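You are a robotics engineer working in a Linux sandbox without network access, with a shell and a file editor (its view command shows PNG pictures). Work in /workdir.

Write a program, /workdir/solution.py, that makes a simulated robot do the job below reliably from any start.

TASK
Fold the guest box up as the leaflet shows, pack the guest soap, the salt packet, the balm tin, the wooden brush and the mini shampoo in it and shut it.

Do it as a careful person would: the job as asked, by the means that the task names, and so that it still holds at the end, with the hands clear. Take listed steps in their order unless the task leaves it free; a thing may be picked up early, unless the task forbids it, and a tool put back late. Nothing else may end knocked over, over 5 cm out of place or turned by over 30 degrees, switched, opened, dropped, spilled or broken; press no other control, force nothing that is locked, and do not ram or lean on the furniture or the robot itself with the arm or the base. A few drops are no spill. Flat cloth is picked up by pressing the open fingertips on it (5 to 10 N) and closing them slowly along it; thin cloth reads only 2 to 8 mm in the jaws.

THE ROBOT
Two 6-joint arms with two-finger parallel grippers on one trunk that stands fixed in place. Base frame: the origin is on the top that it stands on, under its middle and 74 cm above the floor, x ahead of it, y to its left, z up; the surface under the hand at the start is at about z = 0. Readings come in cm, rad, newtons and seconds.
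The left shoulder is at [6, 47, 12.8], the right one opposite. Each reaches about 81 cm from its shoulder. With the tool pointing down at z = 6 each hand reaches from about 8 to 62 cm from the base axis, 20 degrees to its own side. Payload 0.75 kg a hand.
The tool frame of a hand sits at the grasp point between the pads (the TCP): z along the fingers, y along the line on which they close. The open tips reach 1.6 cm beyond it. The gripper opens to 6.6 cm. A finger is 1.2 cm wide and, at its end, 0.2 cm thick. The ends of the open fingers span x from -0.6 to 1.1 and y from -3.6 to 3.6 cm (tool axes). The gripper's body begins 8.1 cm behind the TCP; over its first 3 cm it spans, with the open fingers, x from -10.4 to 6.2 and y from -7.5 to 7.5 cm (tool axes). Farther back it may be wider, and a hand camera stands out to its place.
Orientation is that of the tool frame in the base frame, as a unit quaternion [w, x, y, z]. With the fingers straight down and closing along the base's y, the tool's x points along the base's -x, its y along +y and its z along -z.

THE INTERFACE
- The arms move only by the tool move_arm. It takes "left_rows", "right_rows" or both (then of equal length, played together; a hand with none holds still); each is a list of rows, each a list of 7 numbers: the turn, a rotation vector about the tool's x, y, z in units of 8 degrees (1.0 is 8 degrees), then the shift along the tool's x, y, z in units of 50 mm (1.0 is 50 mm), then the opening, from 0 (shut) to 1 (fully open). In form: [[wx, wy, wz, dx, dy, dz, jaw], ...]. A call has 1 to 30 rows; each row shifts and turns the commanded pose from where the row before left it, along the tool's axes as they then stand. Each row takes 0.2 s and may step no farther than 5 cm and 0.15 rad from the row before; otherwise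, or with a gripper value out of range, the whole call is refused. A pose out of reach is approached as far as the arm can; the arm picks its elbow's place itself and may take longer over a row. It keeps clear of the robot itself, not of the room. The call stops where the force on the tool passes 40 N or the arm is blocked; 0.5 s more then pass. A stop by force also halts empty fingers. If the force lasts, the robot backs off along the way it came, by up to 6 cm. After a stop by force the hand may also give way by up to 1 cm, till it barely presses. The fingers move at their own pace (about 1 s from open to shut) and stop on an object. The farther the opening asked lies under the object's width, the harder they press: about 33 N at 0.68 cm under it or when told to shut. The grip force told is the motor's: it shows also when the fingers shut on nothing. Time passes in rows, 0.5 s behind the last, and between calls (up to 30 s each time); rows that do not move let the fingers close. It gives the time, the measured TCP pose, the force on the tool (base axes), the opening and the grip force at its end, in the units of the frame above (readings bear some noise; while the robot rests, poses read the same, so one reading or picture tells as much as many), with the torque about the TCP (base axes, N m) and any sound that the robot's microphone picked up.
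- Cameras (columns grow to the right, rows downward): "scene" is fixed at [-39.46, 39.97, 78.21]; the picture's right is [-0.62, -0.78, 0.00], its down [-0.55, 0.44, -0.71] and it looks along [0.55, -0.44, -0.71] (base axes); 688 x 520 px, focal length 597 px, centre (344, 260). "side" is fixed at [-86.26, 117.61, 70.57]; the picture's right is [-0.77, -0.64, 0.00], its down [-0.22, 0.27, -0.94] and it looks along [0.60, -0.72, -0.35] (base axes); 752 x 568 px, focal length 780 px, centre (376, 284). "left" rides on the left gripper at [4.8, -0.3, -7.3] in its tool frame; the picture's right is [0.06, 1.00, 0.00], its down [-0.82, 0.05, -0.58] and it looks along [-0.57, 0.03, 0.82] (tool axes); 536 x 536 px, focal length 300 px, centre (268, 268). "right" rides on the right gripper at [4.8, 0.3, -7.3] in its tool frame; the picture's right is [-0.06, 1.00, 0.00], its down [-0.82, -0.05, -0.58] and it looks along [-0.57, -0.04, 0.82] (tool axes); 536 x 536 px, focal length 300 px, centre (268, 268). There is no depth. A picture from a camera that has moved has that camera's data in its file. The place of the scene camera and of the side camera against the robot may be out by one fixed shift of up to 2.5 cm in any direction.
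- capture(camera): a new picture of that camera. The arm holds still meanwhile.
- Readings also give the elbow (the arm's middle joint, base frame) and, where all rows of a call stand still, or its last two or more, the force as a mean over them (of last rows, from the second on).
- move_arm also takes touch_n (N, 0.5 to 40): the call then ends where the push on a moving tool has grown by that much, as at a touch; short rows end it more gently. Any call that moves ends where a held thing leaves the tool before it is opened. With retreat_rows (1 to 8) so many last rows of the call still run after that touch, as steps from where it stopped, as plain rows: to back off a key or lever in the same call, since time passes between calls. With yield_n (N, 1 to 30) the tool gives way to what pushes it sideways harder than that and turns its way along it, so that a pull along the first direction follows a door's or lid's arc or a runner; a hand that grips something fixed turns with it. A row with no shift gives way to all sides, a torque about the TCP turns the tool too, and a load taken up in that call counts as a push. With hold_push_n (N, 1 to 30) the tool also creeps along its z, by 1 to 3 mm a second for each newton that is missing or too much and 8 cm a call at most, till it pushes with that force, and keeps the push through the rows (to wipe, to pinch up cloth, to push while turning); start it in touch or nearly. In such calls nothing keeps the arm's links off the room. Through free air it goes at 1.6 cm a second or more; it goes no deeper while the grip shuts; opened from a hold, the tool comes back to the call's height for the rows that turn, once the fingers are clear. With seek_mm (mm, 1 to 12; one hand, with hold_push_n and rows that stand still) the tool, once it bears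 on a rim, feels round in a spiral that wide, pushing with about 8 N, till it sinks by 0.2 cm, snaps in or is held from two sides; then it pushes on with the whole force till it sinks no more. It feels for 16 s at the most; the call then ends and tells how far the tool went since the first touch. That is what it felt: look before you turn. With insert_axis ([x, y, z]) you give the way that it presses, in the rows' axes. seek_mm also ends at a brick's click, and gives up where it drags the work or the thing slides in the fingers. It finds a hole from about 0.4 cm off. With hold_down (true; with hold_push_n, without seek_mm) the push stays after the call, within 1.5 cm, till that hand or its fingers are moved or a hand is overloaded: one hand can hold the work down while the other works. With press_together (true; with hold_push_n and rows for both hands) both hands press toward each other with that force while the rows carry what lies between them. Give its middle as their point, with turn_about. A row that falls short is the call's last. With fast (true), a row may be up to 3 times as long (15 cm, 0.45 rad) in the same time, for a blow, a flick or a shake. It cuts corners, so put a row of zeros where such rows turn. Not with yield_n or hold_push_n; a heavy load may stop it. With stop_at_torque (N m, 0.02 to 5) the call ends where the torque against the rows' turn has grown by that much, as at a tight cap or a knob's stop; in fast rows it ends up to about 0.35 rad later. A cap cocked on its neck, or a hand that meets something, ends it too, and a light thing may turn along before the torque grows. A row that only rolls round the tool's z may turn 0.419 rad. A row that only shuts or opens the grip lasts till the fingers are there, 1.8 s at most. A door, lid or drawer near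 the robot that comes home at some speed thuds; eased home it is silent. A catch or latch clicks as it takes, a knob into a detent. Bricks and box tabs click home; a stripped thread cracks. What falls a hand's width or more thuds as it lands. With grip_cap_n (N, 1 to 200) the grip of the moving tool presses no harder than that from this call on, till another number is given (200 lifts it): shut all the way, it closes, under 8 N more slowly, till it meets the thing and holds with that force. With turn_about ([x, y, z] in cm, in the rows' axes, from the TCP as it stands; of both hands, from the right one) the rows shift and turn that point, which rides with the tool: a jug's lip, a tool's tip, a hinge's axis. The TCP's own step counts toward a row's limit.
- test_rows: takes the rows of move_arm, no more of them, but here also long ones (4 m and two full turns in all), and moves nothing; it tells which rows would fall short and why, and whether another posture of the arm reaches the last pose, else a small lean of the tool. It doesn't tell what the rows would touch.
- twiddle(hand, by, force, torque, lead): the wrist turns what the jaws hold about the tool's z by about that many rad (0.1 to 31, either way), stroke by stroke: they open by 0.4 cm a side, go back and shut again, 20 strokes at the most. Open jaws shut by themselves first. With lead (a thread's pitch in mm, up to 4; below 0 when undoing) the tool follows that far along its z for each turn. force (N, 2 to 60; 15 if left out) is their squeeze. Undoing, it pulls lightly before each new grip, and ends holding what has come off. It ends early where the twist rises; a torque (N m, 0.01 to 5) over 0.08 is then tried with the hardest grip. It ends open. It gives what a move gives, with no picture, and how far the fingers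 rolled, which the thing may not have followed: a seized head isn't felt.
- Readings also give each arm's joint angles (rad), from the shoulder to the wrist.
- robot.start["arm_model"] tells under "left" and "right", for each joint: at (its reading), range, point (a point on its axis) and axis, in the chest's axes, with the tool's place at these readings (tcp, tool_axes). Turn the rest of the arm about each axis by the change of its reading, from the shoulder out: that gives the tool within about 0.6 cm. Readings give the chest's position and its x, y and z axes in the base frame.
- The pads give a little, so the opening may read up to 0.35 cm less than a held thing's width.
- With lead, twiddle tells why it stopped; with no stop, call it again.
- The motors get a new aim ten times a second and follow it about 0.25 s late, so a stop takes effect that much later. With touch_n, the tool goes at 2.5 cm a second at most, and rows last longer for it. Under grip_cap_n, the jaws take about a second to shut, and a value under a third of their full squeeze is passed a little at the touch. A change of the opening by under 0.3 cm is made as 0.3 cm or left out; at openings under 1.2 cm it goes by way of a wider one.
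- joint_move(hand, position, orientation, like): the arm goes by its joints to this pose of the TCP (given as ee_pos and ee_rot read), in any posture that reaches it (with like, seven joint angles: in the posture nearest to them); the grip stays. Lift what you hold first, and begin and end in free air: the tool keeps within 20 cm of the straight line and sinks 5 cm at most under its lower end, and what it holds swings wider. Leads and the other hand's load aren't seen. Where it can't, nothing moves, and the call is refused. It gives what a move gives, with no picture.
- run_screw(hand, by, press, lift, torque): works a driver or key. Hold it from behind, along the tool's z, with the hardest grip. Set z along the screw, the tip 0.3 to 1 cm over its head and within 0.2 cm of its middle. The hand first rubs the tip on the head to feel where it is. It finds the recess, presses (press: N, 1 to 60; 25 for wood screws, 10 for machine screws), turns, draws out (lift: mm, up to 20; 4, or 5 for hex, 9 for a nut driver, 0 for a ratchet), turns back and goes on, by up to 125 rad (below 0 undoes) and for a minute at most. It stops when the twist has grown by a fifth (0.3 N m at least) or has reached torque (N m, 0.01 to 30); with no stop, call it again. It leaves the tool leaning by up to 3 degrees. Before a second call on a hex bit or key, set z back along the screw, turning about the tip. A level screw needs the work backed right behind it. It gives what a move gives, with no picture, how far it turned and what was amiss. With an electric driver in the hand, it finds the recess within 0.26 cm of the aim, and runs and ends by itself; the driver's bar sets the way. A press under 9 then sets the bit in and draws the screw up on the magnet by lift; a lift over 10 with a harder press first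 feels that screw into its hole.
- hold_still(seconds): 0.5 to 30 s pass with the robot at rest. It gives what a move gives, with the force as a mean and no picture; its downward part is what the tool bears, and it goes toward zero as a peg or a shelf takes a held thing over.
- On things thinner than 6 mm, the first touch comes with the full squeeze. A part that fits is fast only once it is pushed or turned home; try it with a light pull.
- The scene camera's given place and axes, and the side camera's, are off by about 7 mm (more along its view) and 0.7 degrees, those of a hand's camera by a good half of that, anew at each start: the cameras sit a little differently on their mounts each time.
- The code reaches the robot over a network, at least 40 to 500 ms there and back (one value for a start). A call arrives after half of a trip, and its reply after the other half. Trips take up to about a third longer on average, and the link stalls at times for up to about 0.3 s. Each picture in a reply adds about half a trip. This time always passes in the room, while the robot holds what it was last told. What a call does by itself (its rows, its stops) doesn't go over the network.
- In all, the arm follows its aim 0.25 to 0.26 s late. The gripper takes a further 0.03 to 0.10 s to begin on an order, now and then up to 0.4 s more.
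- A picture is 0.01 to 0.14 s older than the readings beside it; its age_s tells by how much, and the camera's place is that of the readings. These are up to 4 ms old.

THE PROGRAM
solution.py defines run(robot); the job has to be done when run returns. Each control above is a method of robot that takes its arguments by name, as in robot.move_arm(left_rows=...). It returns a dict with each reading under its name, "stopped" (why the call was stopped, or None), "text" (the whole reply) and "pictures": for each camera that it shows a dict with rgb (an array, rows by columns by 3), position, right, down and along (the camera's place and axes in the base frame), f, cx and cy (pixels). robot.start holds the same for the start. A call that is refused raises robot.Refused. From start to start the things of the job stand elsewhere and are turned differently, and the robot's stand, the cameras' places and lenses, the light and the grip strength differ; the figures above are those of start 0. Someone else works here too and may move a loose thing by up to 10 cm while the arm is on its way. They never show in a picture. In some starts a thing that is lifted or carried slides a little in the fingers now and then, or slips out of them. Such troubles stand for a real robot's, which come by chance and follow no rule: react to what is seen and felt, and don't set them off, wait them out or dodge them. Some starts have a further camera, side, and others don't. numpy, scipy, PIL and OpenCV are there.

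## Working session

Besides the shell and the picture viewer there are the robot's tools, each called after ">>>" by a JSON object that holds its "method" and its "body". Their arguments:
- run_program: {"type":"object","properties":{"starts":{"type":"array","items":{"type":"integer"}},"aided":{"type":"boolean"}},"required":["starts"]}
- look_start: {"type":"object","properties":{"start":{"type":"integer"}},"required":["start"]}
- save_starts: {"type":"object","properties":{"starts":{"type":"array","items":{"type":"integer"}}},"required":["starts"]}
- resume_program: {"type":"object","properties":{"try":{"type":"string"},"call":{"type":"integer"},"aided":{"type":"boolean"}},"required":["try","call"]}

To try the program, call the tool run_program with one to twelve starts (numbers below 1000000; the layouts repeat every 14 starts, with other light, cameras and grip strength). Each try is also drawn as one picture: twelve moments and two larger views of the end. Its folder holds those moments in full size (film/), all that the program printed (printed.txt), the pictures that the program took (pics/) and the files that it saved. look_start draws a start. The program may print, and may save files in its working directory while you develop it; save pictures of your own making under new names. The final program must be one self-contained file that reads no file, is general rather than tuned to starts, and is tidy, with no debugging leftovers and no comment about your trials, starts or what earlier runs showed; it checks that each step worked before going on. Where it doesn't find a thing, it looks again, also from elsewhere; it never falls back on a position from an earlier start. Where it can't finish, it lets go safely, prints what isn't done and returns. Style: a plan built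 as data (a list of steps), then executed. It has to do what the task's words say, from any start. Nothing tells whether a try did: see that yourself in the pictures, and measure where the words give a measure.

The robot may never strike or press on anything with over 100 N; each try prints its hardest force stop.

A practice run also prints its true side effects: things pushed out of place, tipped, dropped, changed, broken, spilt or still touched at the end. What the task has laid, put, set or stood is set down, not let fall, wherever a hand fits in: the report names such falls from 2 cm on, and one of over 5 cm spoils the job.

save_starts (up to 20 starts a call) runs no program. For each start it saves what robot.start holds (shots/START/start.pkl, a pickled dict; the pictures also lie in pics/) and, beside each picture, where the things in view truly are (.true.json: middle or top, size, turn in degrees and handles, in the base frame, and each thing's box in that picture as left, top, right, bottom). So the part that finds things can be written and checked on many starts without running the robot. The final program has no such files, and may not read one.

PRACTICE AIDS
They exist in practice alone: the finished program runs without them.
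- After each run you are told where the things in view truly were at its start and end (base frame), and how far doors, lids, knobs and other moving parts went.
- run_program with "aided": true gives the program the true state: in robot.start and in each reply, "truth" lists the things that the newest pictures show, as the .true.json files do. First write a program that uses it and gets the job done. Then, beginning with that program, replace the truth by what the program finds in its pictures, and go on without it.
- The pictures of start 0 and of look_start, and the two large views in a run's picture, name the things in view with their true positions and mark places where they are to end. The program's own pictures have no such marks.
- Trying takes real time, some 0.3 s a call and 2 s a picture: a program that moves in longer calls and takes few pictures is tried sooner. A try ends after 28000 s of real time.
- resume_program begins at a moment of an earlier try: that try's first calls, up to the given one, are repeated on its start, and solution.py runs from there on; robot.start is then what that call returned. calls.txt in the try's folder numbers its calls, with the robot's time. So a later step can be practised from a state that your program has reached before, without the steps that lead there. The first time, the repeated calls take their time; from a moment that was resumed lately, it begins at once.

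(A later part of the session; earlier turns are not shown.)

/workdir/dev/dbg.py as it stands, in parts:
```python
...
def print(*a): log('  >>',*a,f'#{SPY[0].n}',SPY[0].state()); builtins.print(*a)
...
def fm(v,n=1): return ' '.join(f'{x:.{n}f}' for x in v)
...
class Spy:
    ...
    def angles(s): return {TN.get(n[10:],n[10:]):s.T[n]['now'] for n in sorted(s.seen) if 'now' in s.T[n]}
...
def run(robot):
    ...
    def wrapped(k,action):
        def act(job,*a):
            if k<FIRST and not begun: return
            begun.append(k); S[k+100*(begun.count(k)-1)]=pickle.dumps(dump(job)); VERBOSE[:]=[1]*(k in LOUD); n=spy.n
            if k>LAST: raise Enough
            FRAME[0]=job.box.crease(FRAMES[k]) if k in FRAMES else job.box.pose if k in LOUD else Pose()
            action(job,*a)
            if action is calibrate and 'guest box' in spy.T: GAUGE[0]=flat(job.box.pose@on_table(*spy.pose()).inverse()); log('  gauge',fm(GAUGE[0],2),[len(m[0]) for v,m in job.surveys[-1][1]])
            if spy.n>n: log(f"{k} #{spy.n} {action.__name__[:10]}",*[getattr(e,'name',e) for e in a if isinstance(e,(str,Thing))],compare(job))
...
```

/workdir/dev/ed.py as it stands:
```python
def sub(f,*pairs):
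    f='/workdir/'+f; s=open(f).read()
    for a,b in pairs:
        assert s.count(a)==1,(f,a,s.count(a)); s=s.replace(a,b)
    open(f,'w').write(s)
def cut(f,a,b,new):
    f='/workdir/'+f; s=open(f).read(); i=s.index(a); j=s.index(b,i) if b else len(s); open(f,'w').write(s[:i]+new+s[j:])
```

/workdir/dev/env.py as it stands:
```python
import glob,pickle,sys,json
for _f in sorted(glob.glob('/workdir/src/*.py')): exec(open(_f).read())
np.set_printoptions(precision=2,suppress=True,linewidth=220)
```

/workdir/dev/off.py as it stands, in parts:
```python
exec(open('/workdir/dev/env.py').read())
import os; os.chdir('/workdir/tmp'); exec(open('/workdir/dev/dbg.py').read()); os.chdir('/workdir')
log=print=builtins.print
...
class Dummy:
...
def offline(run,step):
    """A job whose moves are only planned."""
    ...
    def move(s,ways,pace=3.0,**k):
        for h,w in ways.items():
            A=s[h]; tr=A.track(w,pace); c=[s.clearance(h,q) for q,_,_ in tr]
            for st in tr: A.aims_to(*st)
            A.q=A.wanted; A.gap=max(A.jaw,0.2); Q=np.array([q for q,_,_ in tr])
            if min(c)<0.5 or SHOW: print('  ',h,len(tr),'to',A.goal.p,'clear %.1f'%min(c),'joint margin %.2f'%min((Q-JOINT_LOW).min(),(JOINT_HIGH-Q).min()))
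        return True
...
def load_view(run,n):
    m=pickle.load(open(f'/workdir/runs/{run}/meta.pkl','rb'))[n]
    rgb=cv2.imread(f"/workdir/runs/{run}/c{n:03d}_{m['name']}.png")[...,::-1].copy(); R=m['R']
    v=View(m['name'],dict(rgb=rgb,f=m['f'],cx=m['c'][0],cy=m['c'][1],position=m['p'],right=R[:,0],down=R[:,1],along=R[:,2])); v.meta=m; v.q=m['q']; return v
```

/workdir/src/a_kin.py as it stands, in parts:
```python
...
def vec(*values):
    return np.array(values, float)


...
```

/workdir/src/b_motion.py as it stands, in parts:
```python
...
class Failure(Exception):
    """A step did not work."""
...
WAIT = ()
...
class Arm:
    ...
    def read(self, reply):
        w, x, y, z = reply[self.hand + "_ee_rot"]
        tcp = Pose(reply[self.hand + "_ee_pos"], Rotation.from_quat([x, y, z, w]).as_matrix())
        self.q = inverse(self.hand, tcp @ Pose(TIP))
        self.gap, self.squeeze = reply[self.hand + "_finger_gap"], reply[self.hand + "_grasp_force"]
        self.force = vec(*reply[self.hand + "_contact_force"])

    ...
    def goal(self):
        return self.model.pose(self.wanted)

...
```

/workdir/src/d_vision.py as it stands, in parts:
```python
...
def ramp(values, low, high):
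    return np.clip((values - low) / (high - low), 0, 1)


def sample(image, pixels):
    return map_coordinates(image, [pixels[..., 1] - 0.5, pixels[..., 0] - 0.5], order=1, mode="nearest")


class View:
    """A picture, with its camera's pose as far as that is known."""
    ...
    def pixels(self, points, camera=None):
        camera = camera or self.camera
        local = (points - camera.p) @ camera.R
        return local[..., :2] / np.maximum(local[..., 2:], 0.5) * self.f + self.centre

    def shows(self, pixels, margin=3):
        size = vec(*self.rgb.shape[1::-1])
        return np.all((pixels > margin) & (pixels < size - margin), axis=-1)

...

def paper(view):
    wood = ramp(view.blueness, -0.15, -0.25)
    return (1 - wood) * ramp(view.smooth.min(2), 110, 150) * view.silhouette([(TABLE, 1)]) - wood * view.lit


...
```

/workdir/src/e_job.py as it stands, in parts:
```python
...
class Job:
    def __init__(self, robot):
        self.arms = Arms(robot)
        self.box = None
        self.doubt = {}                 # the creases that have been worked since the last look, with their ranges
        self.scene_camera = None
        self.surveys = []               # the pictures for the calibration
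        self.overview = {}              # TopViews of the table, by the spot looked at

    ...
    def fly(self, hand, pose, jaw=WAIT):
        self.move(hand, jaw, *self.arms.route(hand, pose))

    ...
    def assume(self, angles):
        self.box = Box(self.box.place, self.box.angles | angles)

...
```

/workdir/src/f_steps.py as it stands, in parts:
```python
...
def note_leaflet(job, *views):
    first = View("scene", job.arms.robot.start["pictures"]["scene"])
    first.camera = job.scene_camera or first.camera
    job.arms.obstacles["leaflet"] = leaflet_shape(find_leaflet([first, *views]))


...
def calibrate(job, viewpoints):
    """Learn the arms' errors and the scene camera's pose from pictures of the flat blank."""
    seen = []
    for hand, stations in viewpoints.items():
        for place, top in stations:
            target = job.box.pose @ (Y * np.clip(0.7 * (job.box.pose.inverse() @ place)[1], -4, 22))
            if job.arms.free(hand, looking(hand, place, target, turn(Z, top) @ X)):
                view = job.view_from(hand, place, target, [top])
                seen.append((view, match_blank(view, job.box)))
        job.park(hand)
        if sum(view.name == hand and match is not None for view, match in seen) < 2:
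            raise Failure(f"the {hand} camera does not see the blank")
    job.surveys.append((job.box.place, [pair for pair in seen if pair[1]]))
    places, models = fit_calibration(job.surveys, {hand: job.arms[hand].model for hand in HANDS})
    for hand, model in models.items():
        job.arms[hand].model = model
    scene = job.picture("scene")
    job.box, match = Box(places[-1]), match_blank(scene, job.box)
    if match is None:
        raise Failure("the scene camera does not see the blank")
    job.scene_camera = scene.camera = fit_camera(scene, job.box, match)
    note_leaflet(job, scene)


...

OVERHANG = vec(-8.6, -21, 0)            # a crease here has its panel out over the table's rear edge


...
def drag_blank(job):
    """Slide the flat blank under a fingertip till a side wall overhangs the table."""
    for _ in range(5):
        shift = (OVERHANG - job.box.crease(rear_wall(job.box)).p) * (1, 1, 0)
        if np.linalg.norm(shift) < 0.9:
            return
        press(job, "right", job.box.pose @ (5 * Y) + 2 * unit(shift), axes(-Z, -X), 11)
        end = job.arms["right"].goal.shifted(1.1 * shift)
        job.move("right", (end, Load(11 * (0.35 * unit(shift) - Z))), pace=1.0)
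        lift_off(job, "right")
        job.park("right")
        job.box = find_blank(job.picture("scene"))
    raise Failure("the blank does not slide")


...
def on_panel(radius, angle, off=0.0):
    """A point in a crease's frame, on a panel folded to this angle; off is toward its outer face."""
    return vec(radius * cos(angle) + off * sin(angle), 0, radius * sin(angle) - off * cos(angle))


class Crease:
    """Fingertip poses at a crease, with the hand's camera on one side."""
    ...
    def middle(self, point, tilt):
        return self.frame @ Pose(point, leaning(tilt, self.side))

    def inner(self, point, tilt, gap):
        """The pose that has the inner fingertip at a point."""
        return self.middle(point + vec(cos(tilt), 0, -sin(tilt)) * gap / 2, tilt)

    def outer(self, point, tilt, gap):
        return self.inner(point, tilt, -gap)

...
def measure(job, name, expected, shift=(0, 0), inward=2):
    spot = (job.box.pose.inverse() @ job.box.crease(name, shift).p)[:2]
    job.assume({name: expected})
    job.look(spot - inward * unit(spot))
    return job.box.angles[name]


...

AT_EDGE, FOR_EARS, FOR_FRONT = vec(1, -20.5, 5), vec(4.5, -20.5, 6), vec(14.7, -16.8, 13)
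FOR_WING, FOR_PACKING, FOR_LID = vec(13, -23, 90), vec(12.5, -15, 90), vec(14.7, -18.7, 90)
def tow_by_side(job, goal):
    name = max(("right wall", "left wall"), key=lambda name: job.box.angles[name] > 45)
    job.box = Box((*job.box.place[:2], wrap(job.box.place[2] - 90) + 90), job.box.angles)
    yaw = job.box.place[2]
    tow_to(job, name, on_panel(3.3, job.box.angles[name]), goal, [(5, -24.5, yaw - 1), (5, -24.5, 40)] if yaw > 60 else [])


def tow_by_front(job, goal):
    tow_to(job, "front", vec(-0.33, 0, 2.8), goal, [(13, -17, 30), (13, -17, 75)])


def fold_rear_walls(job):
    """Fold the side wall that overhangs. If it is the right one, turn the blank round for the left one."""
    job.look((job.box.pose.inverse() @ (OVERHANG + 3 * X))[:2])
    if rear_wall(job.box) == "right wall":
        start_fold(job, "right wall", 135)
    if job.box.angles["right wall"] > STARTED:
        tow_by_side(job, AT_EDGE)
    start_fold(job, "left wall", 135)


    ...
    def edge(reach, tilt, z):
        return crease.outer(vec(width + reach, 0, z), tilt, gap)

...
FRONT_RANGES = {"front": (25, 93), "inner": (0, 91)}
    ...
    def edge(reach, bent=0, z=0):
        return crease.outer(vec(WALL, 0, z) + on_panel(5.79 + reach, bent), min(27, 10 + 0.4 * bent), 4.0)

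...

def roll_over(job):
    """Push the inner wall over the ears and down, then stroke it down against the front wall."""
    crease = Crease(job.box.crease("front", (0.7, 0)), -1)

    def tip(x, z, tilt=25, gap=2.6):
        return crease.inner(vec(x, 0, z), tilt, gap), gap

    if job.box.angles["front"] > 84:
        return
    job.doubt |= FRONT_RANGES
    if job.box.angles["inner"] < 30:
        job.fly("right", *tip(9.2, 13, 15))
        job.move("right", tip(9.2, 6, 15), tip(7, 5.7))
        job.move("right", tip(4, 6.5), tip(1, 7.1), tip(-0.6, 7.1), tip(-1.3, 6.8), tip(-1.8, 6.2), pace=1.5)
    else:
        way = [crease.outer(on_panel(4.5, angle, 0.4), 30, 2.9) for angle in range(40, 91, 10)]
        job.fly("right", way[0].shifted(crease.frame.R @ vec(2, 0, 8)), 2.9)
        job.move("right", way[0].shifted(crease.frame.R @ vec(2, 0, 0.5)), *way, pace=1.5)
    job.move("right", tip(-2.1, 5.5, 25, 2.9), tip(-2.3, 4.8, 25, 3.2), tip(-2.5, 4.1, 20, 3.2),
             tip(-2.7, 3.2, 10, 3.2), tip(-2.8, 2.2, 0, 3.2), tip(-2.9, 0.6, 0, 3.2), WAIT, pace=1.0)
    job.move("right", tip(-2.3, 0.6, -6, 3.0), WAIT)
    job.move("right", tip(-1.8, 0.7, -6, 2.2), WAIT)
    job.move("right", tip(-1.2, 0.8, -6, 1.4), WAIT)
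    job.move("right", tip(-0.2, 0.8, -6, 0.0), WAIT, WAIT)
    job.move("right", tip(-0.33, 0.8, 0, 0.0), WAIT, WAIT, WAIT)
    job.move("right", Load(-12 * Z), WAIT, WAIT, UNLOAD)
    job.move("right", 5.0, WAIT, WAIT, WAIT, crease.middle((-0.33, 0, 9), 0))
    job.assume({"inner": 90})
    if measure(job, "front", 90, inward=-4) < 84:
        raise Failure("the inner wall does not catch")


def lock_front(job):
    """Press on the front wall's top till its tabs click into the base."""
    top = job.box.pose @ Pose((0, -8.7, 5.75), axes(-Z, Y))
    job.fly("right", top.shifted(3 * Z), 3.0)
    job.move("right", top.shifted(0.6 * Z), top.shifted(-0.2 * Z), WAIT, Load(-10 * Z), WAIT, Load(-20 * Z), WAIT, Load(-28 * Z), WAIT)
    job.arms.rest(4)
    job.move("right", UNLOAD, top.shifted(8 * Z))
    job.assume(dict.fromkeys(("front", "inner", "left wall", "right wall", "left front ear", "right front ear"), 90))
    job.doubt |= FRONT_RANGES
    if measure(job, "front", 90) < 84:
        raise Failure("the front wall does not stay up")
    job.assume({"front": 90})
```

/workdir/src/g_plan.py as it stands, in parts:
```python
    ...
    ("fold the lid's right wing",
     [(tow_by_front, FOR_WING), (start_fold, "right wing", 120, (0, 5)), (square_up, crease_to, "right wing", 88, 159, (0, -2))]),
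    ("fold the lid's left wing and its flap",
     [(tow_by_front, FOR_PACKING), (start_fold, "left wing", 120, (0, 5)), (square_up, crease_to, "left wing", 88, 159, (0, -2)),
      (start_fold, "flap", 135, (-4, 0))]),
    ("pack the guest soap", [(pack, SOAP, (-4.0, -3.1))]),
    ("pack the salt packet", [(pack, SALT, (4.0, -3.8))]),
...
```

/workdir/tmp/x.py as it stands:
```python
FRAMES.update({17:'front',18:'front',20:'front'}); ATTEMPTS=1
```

>>> {"method": "resume_program", "body": {"try": "103_start5", "call": 190, "aided": true}}

```text
start 5: the program ran to its end; ended at 568 s after 25 calls; force stops 0; side effects: none; picture: runs/104_start5/film.png
truly, at the start (base frame, cm): guest box middle [6.8, -19.9, 0.2], turned 14.0 degrees; guest soap middle [27.7, -54.9, 1.1], turned 61.0 degrees; guest box inside top [6.8, -19.7, 0.3], turned 14.0 degrees; salt packet middle [14.6, 19.5, 1.1], turned -40.0 degrees; balm tin middle [19.9, -44.6, 1.0], turned 18.0 degrees; wooden brush middle [37.0, 6.3, 1.1], turned 43.0 degrees; mini shampoo middle [31.2, 27.0, 1.1], turned -160.0 degrees; pocket tissue pack middle [54.0, 37.0, 5.3], turned -98.0 degrees; guest box right front ear middle [21.6, -28.3, 0.2], turned to -0.0 degrees (shut 90.0, open 0.0); bath salts jar middle [55.0, -54.0, 5.5], turned -90.0 degrees; guest box leaflet middle [48.5, -20.8, 13.3], turned -88.0 degrees; guest box inner wall middle [11.1, -37.1, 0.2], turned to -0.0 degrees (shut 90.0, open 0.0); guest box wall top middle [10.4, -34.3, 0.2], turned to -0.0 degrees (shut 90.0, open 0.0); bubble bath bottle middle [56.0, -64.0, 11.5], turned -104.0 degrees; guest box front wall middle [9.7, -31.4, 0.2], turned to -0.0 degrees (shut 90.0, open 0.0); guest box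 right side middle [18.7, -16.9, 0.2], turned to 0.0 degrees (shut 90.0, open 0.0)
truly, at the end (base frame, cm): guest box middle [13.9, -17.4, 0.2], turned 14.0 degrees; guest soap middle [27.7, -54.9, 1.1], turned 61.0 degrees; guest box inside top [13.9, -17.3, 0.3], turned 14.0 degrees; salt packet middle [15.4, 19.9, 1.1], turned -47.0 degrees; balm tin middle [19.9, -44.6, 1.0], turned 18.0 degrees; wooden brush middle [37.0, 6.3, 1.1], turned 43.0 degrees; mini shampoo middle [31.2, 27.0, 1.1], turned -160.0 degrees; guest box wall top middle [16.1, -26.0, 5.5], turned to 88.3 degrees (shut 90.0, open 0.0); guest box inner wall middle [16.0, -25.7, 2.9], turned to 90.9 degrees (shut 90.0, open 0.0); guest box front wall middle [16.2, -26.3, 2.8], turned to 89.5 degrees (shut 90.0, open 0.0); guest box left front ear middle [9.6, -27.7, 2.9], turned to 89.6 degrees (shut 90.0, open 0.0); guest box right front ear middle [22.7, -24.3, 2.9], turned to 89.6 degrees (shut 90.0, open 0.0); guest box left side middle [4.5, -19.8, 2.8], turned to 89.1 degrees (shut 90.0, open 0.0); guest box right side middle [23.3, -15.1, 2.8], turned to 89.1 degrees (shut 90.0, open 0.0); guest box left back ear middle [5.2, -10.6, 2.9], turned to 90.3 degrees (shut 90.0, open 0.0); guest box right back ear middle [18.3, -7.2, 2.9], turned to 89.9 degrees (shut 90.0, open 0.0)
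truly, parts that move: guest box right front ear turns from 90 (shut) to 0 (open) degrees: -0 at the start, -0 to 95.1 on the way, 89.6 at the end; guest box inner wall turns from 90 (shut) to 0 (open) degrees: -0 at the start, -0 to 109.2 on the way, 90.9 at the end; guest box wall top turns from 90 (shut) to 0 (open) degrees: -0 at the start, -0 to 97 on the way, 88.3 at the end; guest box front wall turns from 90 (shut) to 0 (open) degrees: -0 at the start, -0 to 90.7 on the way, 89.5 at the end; guest box right side turns from 90 (shut) to 0 (open) degrees: 0 at the start, 0 to 90 on the way, 89.1 at the end; guest box right back ear turns from 90 (shut) to 0 (open) degrees: 89.9 at the start, 89.9 to 89.9 on the way, 89.9 at the end; guest box left back ear turns from 90 (shut) to 0 (open) degrees: 90.4 at the start, 90.3 to 90.4 on the way, 90.3 at the end; guest box left side turns from 90 (shut) to 0 (open) degrees: 87.2 at the start, 86.9 to 89.1 on the way, 89.1 at the end
```

```bash
cd /workdir && dev/lg 1 | cut -c1-150 | head -20
```

```text
runs/104_start5/
  #193 r at 10.4 0.6 12.6 err -0.0 -0.1 -0.1 F -0 3 1 gap 2.6 0 | 13.9 -17.4 14.3 FW=39 IW=10 LBE=90 LS=87 RBE=90 RFE=88 RS=86 WT=7
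  #194 r at 8.5 0.7 5.3 err 0.3 0.0 0.1 F 4 -3 7 gap 2.56 0 | 13.9 -17.4 14.3 FW=38 IW=13 WT=10
  #195 r at -0.4 0.9 5.9 err 0.2 0.2 0.2 F 7 -1 6 gap 2.53 0 | 13.9 -17.4 14.4 FW=91 IW=22 LFE=95 RFE=95 WT=40
  #196 r at -1.4 0.9 0.8 err -0.1 0.2 0.2 F -1 1 6 gap 3.12 1 | 13.9 -17.4 14.2 FW=89 IW=57 LFE=90 RFE=90 RS=90 WT=97
  #197 r at -1.2 0.8 1.0 err -0.4 0.1 0.3 F -2 -1 -1 gap 3.15 2 | 13.9 -17.4 14.2 IW=59
  #198 r at -1.0 0.8 1.0 err -0.3 0.1 0.2 F -5 2 1 gap 2.45 13 | 13.9 -17.4 14.2 IW=69 WT=93
  #199 r at -0.8 0.8 1.1 err -0.3 0.1 0.3 F -3 0 5 gap 1.88 21 | 13.9 -17.4 14.2 IW=89 RS=88 WT=79
  #200 r at -0.6 0.8 1.1 err -0.4 0.1 0.3 F -3 2 7 gap 1.5 14 | 13.9 -17.4 14.2 IW=100 WT=73
  #201 r at -0.4 0.8 1.0 err -0.0 0.1 0.2 F 1 -2 11 gap 0.84 20 | 13.9 -17.4 14.2 FW=90 IW=109 WT=71
  #202 r at -0.4 0.8 1.0 err -0.0 0.1 0.2 F 1 -2 6 gap 0.84 19 | 13.9 -17.4 14.2 
  #203 r at -0.3 0.7 8.9 err 0.1 0.0 -0.1 F -0 -0 -2 gap 5.05 0 | 13.9 -17.4 14.2 IW=104 LS=88 WT=75
  #204 r at 3.7 0.6 16.0 err -0.1 0.0 0.1 F 1 -2 -0 gap 6.55 0 | 13.9 -17.4 14.2 
18 #206 roll_over d 0.10 0.16 0.38 IW-29 LS-3 | 13.9 -17.4 14.2 
19 #208 let_go d 0.09 0.21 0.24 IW-28 LS-3 | 14.0 -17.4 14.3 
  #209 r at -0.4 -0.0 8.5 err 0.0 -0.0 -0.1 F -3 2 0 gap 2.94 0 | 14.0 -17.4 14.3 
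   !! #210 ['heard: click, click']
  #210 r at -0.4 -0.0 5.4 err 0.0 -0.0 0.0 F -2 3 20 gap 2.91 0 | 13.9 -17.4 14.4 IW=97 WT=82
  #212 r at -0.3 0.0 13.5 err 0.1 0.0 -0.1 F -1 0 -1 gap 2.94 0 | 13.9 -17.4 14.2 IW=91 WT=88
  #213 r at -1.4 -0.3 15.8 err 0.1 -0.0 -0.2 F -2 1 2 gap 6.55 0 | 13.9 -17.4 14.2 
```

```bash
cd /workdir && python3 - <<'EOF'
exec(open('/workdir/dev/ed.py').read())
cut('src/f_steps.py','def roll_over','def lock_front','''def roll_over(job):
    """Push the inner wall over the ears and down, then squeeze it against the front wall till its tabs catch."""
    crease = Crease(job.box.crease("front", (0.7, 0)), -1)

    def tip(x, z, tilt=25, gap=2.6):
        return crease.inner(vec(x, 0, z), tilt, gap), gap

    def behind(front, gap):
        return crease.outer(on_panel(4.5, front, 0.3), 26, gap), gap

    if job.box.angles["front"] > 84:
        return
    job.doubt |= FRONT_RANGES
    if job.box.angles["inner"] < 27:
        job.fly("right", *tip(9.5, 13, 15))
        job.move("right", tip(9.5, 5.6, 15), tip(7, 5.3), tip(4, 6.5), tip(1, 7.1), tip(-0.6, 7.1), tip(-1.3, 6.8),
                 tip(-1.8, 6.2), pace=1.5)
    else:
        job.fly("right", *tip(-1.7, 14, 0, 6.5))
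        job.move("right", tip(-1.7, 6.2, 0, 6.5), *(behind(front, 6.5) for front in range(40, 91, 10)), pace=1.5)
        job.move("right", *(behind(90, gap) for gap in (5.6, 4.7, 3.8, 2.9)))
    job.move("right", tip(-2.1, 5.5, 25, 2.9), tip(-2.3, 4.8, 25, 3.2), tip(-2.5, 4.1, 20, 3.2), tip(-2.7, 3.2, 10, 3.2),
             tip(-2.8, 2.2, 0, 3.2), tip(-2.9, 0.6, 0, 3.2), WAIT, tip(-2.3, 0.6, -6, 3.0), WAIT, tip(-1.8, 0.6, -6, 2.2),
             WAIT, WAIT, tip(-1.2, 0.7, -6, 1.4), WAIT, WAIT, pace=1.0)
    for pull in (0.1, 0.3, 0.5, 0.5):
        job.move("right", tip(pull - 0.33, 0.8, -6 - 10 * pull, 0.0), *[WAIT] * 4, tip(-0.33, 0.8, 0, 0.0), *[WAIT] * 4)
        if job.arms["right"].gap < 1.0:
            break
    job.move("right", tip(-0.33, 0.55, 0, 0.0), *[WAIT] * 4, 5.0, WAIT, WAIT, WAIT, crease.middle((-0.33, 0, 9), 0))
    job.assume({"inner": 90})
    if measure(job, "front", 90, inward=-4) < 84:
        raise Failure("the inner wall does not catch")


''')
EOF
dev/mk 103_start5:118 --last 20 --loud 18 -x tmp/x.py
```

```text
resume 103_start5 call 220 [575.6]
```

>>> {"method": "resume_program", "body": {"try": "103_start5", "call": 220, "aided": true}}

```text
start 5: the program ran to its end; ended at 625 s after 20 calls; force stops 0; side effects: none; picture: runs/105_start5/film.png
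truly, at the start (base frame, cm): guest box middle [6.8, -19.9, 0.2], turned 14.0 degrees; guest soap middle [27.7, -54.9, 1.1], turned 61.0 degrees; guest box inside top [6.8, -19.7, 0.3], turned 14.0 degrees; salt packet middle [14.6, 19.5, 1.1], turned -40.0 degrees; balm tin middle [19.9, -44.6, 1.0], turned 18.0 degrees; wooden brush middle [37.0, 6.3, 1.1], turned 43.0 degrees; mini shampoo middle [31.2, 27.0, 1.1], turned -160.0 degrees; pocket tissue pack middle [54.0, 37.0, 5.3], turned -98.0 degrees; guest box right front ear middle [21.6, -28.3, 0.2], turned to -0.0 degrees (shut 90.0, open 0.0); bath salts jar middle [55.0, -54.0, 5.5], turned -90.0 degrees; guest box leaflet middle [48.5, -20.8, 13.3], turned -88.0 degrees; guest box inner wall middle [11.1, -37.1, 0.2], turned to -0.0 degrees (shut 90.0, open 0.0); guest box wall top middle [10.4, -34.3, 0.2], turned to -0.0 degrees (shut 90.0, open 0.0); bubble bath bottle middle [56.0, -64.0, 11.5], turned -104.0 degrees; guest box front wall middle [9.7, -31.4, 0.2], turned to -0.0 degrees (shut 90.0, open 0.0); guest box right side middle [18.7, -16.9, 0.2], turned to 0.0 degrees (shut 90.0, open 0.0)
truly, at the end (base frame, cm): guest box middle [14.0, -17.3, 0.2], turned 14.0 degrees; guest soap middle [27.7, -54.9, 1.1], turned 61.0 degrees; guest box inside top [13.9, -17.1, 0.3], turned 14.0 degrees; salt packet middle [15.4, 19.9, 1.1], turned -47.0 degrees; balm tin middle [19.9, -44.6, 1.0], turned 18.0 degrees; wooden brush middle [37.0, 6.3, 1.1], turned 43.0 degrees; mini shampoo middle [31.2, 27.0, 1.1], turned -160.0 degrees; guest box wall top middle [16.2, -25.9, 5.5], turned to 86.6 degrees (shut 90.0, open 0.0); guest box inner wall middle [16.1, -25.5, 2.9], turned to 92.6 degrees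 (shut 90.0, open 0.0); guest box front wall middle [16.3, -26.2, 2.8], turned to 89.5 degrees (shut 90.0, open 0.0); guest box left front ear middle [9.6, -27.5, 2.9], turned to 89.6 degrees (shut 90.0, open 0.0); guest box left side middle [4.6, -19.7, 2.8], turned to 89.0 degrees (shut 90.0, open 0.0); guest box right side middle [23.4, -14.9, 2.8], turned to 89.0 degrees (shut 90.0, open 0.0); guest box left back ear middle [5.3, -10.4, 2.9], turned to 90.3 degrees (shut 90.0, open 0.0); guest box right back ear middle [18.3, -7.1, 2.9], turned to 89.8 degrees (shut 90.0, open 0.0); guest box back wall middle [11.1, -5.8, 0.2], turned to -0.2 degrees (shut 90.0, open 0.0)
truly, parts that move: guest box right front ear turns from 90 (shut) to 0 (open) degrees: -0 at the start, -0 to 95.9 on the way, 89.6 at the end; guest box inner wall turns from 90 (shut) to 0 (open) degrees: -0 at the start, -0 to 109.7 on the way, 92.6 at the end; guest box wall top turns from 90 (shut) to 0 (open) degrees: -0 at the start, -0 to 92.7 on the way, 86.6 at the end; guest box front wall turns from 90 (shut) to 0 (open) degrees: -0 at the start, -0 to 90.7 on the way, 89.5 at the end; guest box right side turns from 90 (shut) to 0 (open) degrees: 0 at the start, 0 to 89.8 on the way, 89 at the end; guest box back wall turns from 90 (shut) to 0 (open) degrees: 0.2 at the start, -0.5 to 0.2 on the way, -0.2 at the end; guest box left back ear turns from 90 (shut) to 0 (open) degrees: 90.4 at the start, 90.3 to 90.4 on the way, 90.3 at the end; guest box right back ear turns from 90 (shut) to 0 (open) degrees: 89.9 at the start, 89.8 to 89.9 on the way, 89.8 at the end
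```

```bash
cd /workdir && dev/lg 1 | cut -c1-150 | head -20
```

```text
runs/105_start5/
  #223 r at 1.6 0.7 14.0 err 0.1 -0.0 0.0 F 0 1 1 gap 6.59 0 | 14.0 -17.4 14.3 FW=49 IW=43 LBE=90 LS=87 RBE=90 RFE=88 RS=86 WT=50
  #224 r at -2.5 0.8 6.0 err 0.2 0.1 0.0 F 4 -2 -3 gap 6.59 0 | 14.0 -17.3 14.4 FW=87 LFE=89
  #225 r at -0.9 0.7 5.1 err 0.1 -0.0 0.0 F -0 2 -0 gap 2.94 0 | 14.0 -17.3 14.6 FW=89 RFE=89
  #226 r at -0.4 0.8 0.9 err 0.1 0.1 0.2 F -3 2 4 gap 1.63 10 | 14.0 -17.3 14.4 FW=90 IW=100 RS=88 WT=72
  #227 r at -0.2 0.8 0.9 err 0.1 0.1 0.1 F 1 3 4 gap 0.84 21 | 14.0 -17.3 14.4 IW=110 WT=70
  #228 r at -0.2 0.7 8.9 err 0.1 0.0 -0.1 F -0 1 -2 gap 5.05 0 | 14.0 -17.3 14.4 IW=106 LS=88 WT=73
  #229 r at 3.8 0.5 16.0 err -0.0 -0.0 0.1 F 1 -3 -1 gap 6.55 0 | 14.0 -17.3 14.4 
18 #231 roll_over d 0.12 0.17 0.48 IW-33 LS-3 | 14.0 -17.3 14.4 
19 #233 let_go d 0.10 0.09 0.45 IW-33 LS-3 | 14.0 -17.2 14.5 
   !! #235 ['heard: click, click']
20 #240 lock_front d 0.07 -0.06 0.02  | 14.0 -17.3 14.4 IW=93 WT=87
```

```bash
cd /workdir && python3 - <<'EOF'
exec(open('/workdir/dev/off.py').read())
ims=[]
for s in (1,3,5,7,9,12):
    run=f'100_start{s}'; M=pickle.load(open(f'runs/{run}/meta.pkl','rb'))
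    n=[k for k in M if M[k]['name']=='scene'][1]
    v=load_view(run,n); v.camera=offline(run,2).scene_camera
    xs=np.arange(-22,2,0.1); ys=np.arange(-40,40,0.2)
    P=np.stack(np.meshgrid(xs,ys,[0],indexing='ij'),-1)[:,:,0]; px=v.pixels(P)
    im=cv2.remap(v.rgb,(px[...,0]-.5).astype('f'),(px[...,1]-.5).astype('f'),cv2.INTER_LINEAR); ims.append(im[::-1,::-1,::-1])
    wood=ramp(v.blueness,-0.15,-0.25); ev=sample((wood-(1-wood)*(v.card<0))*v.lit,px)
    print(s,[round(xs[np.argmin(np.cumsum(ev[:,(ys>a)&(ys<b)].sum(1)))],1) for a,b in ((-34,-22),(-22,-10),(12,22),(22,34),(-34,34))], v.meta['G'])
cv2.imwrite('tmp/a.png',np.vstack([np.hstack(ims[:3]),np.hstack(ims[3:])]))
EOF
```

```text
1 [np.float64(-8.9), np.float64(-9.0), np.float64(-9.1), np.float64(-18.4), np.float64(-9.0)] [0. 0. 0.]
3 [np.float64(-10.2), np.float64(-10.1), np.float64(-9.6), np.float64(-10.0), np.float64(-10.0)] [0. 0. 0.]
5 [np.float64(-11.3), np.float64(-11.3), np.float64(-16.6), np.float64(-15.6), np.float64(-12.4)] [0. 0. 0.]
7 [np.float64(-10.3), np.float64(-10.2), np.float64(-9.6), np.float64(-12.0), np.float64(-10.0)] [0. 0. 0.]
9 [np.float64(-9.4), np.float64(-9.4), np.float64(-9.2), np.float64(-9.1), np.float64(-9.2)] [0. 0. 0.]
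12 [np.float64(-14.8), np.float64(-14.7), np.float64(-14.7), np.float64(-21.2), np.float64(-14.7)] [0. 0. 0.]
```

View /workdir/tmp/a.png

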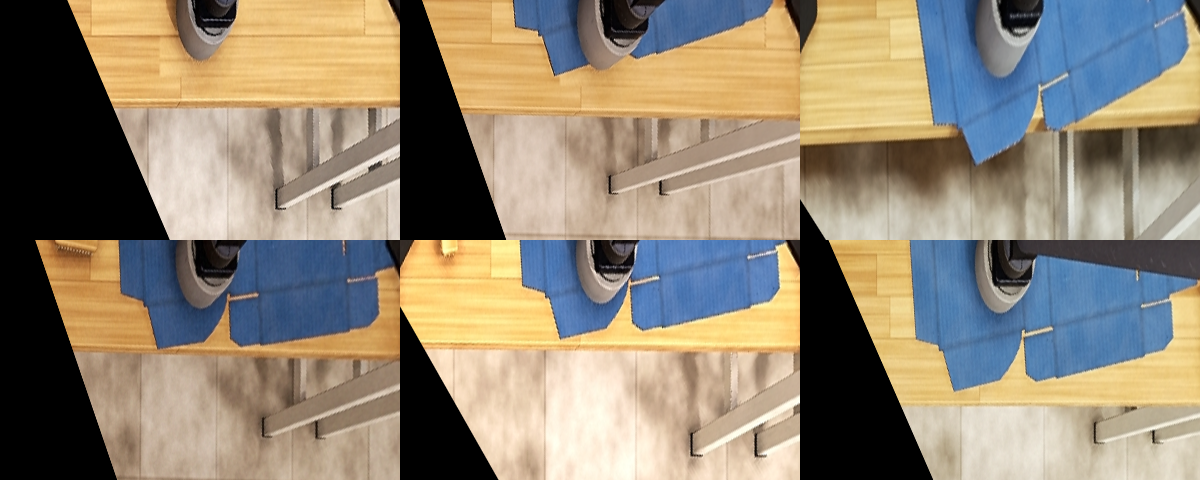

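```bash
cd /workdir && python3 - <<'EOF'
exec(open('/workdir/dev/ed.py').read())
sub('src/d_vision.py',('''def paper(view):''','''def find_rear_edge(view):
    """The x of the table's rear edge: where, seen from behind, the wood gives way to the floor."""
    xs = np.arange(-20, -5, 0.1)
    pixels = view.pixels(np.array([[(x, y, -3) for y in range(-36, 16)] for x in xs]))
    blueness = sample(view.blueness, pixels)
    steps = (blueness[:-8] - blueness[8:]) * (blueness[:-8] < 0.05) * view.shows(pixels[:-8])
    return xs[4 + steps.sum(1).argmax()]


def paper(view):'''))
sub('src/e_job.py',('''        self.surveys = []  ''','''        self.rear = None                # the x of the table's rear edge
        self.surveys = []  '''))
sub('src/f_steps.py',('''    note_leaflet(job, scene)
''','''    job.rear = job.rear or find_rear_edge(scene)
    note_leaflet(job, scene)
'''),
('''OVERHANG = vec(-8.6, -21, 0)            # a crease here has its panel out over the table's rear edge
''','''def overhang(job):
    """The place for a side wall's crease at which the wall reaches out over the table's rear edge."""
    return vec(min(-8.6, job.rear + 1.6), -21, 0)
'''),
('(OVERHANG - job.box','(overhang(job) - job.box'),
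('(OVERHANG + 3 * X)','(overhang(job) + 3 * X)'),
('tow_by_side(job, AT_EDGE)','tow_by_side(job, overhang(job) + (9.6, 0.5, 5))'),
('AT_EDGE, FOR_EARS, FOR_FRONT = vec(1, -20.5, 5), vec(4.5','FOR_EARS, FOR_FRONT = vec(4.5'),
('''def fold_rear_walls(job):''','''def tow_lid_out(job, goal):
    """Tow the box to the goal, or so much farther back that the wings reach out over the table's rear edge."""
    tow_by_front(job, goal + vec(1, 1, 0) * min(0, job.rear + 24.6 - goal[0]))


def fold_rear_walls(job):'''))
sub('src/g_plan.py',('(tow_by_front, FOR_WING)','(tow_lid_out, FOR_WING)'),('(tow_by_front, FOR_PACKING)','(tow_lid_out, FOR_PACKING)'),
('''    ("pack the guest soap"''','''    ("tow the box to where both hands reach in", [(tow_by_front, FOR_PACKING)]),
    ("pack the guest soap"'''))
sub('dev/dbg.py',("log('  gauge',fm(GAUGE[0],2),","log('  gauge',fm(GAUGE[0],2),round(job.rear,1),"))
EOF
python3 - <<'EOF'
exec(open('/workdir/dev/off.py').read())
for s in (1,3,5,7,9,12):
    run=f'100_start{s}'; M=pickle.load(open(f'runs/{run}/meta.pkl','rb'))
    n=[k for k in M if M[k]['name']=='scene'][1]
    v=load_view(run,n); v.camera=offline(run,2).scene_camera
    print(s,round(find_rear_edge(v),1))
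print([round(float(find_rear_edge(View('scene',pickle.load(open(f'shots/{s}/start.pkl','rb'))['pictures']['scene']))),1) for s in range(14)])
EOF
```

```text
1 -7.9
3 -9.1
5 -9.5
7 -9.0
9 -8.4
12 -14.4
[-8.2, -7.9, -10.0, -8.6, -10.1, -8.9, -6.4, -9.1, -8.3, -9.5, -8.6, -8.3, -13.4, -7.5]
```

```bash
cd /workdir && sed -i 's/goal + vec(1, 1, 0) \* min/goal + vec(1, 0.7, 0) * min/' src/f_steps.py && echo "ATTEMPTS=3" > tmp/x.py && dev/mk --loud 35 -x tmp/x.py
```

```text
(no output)
```

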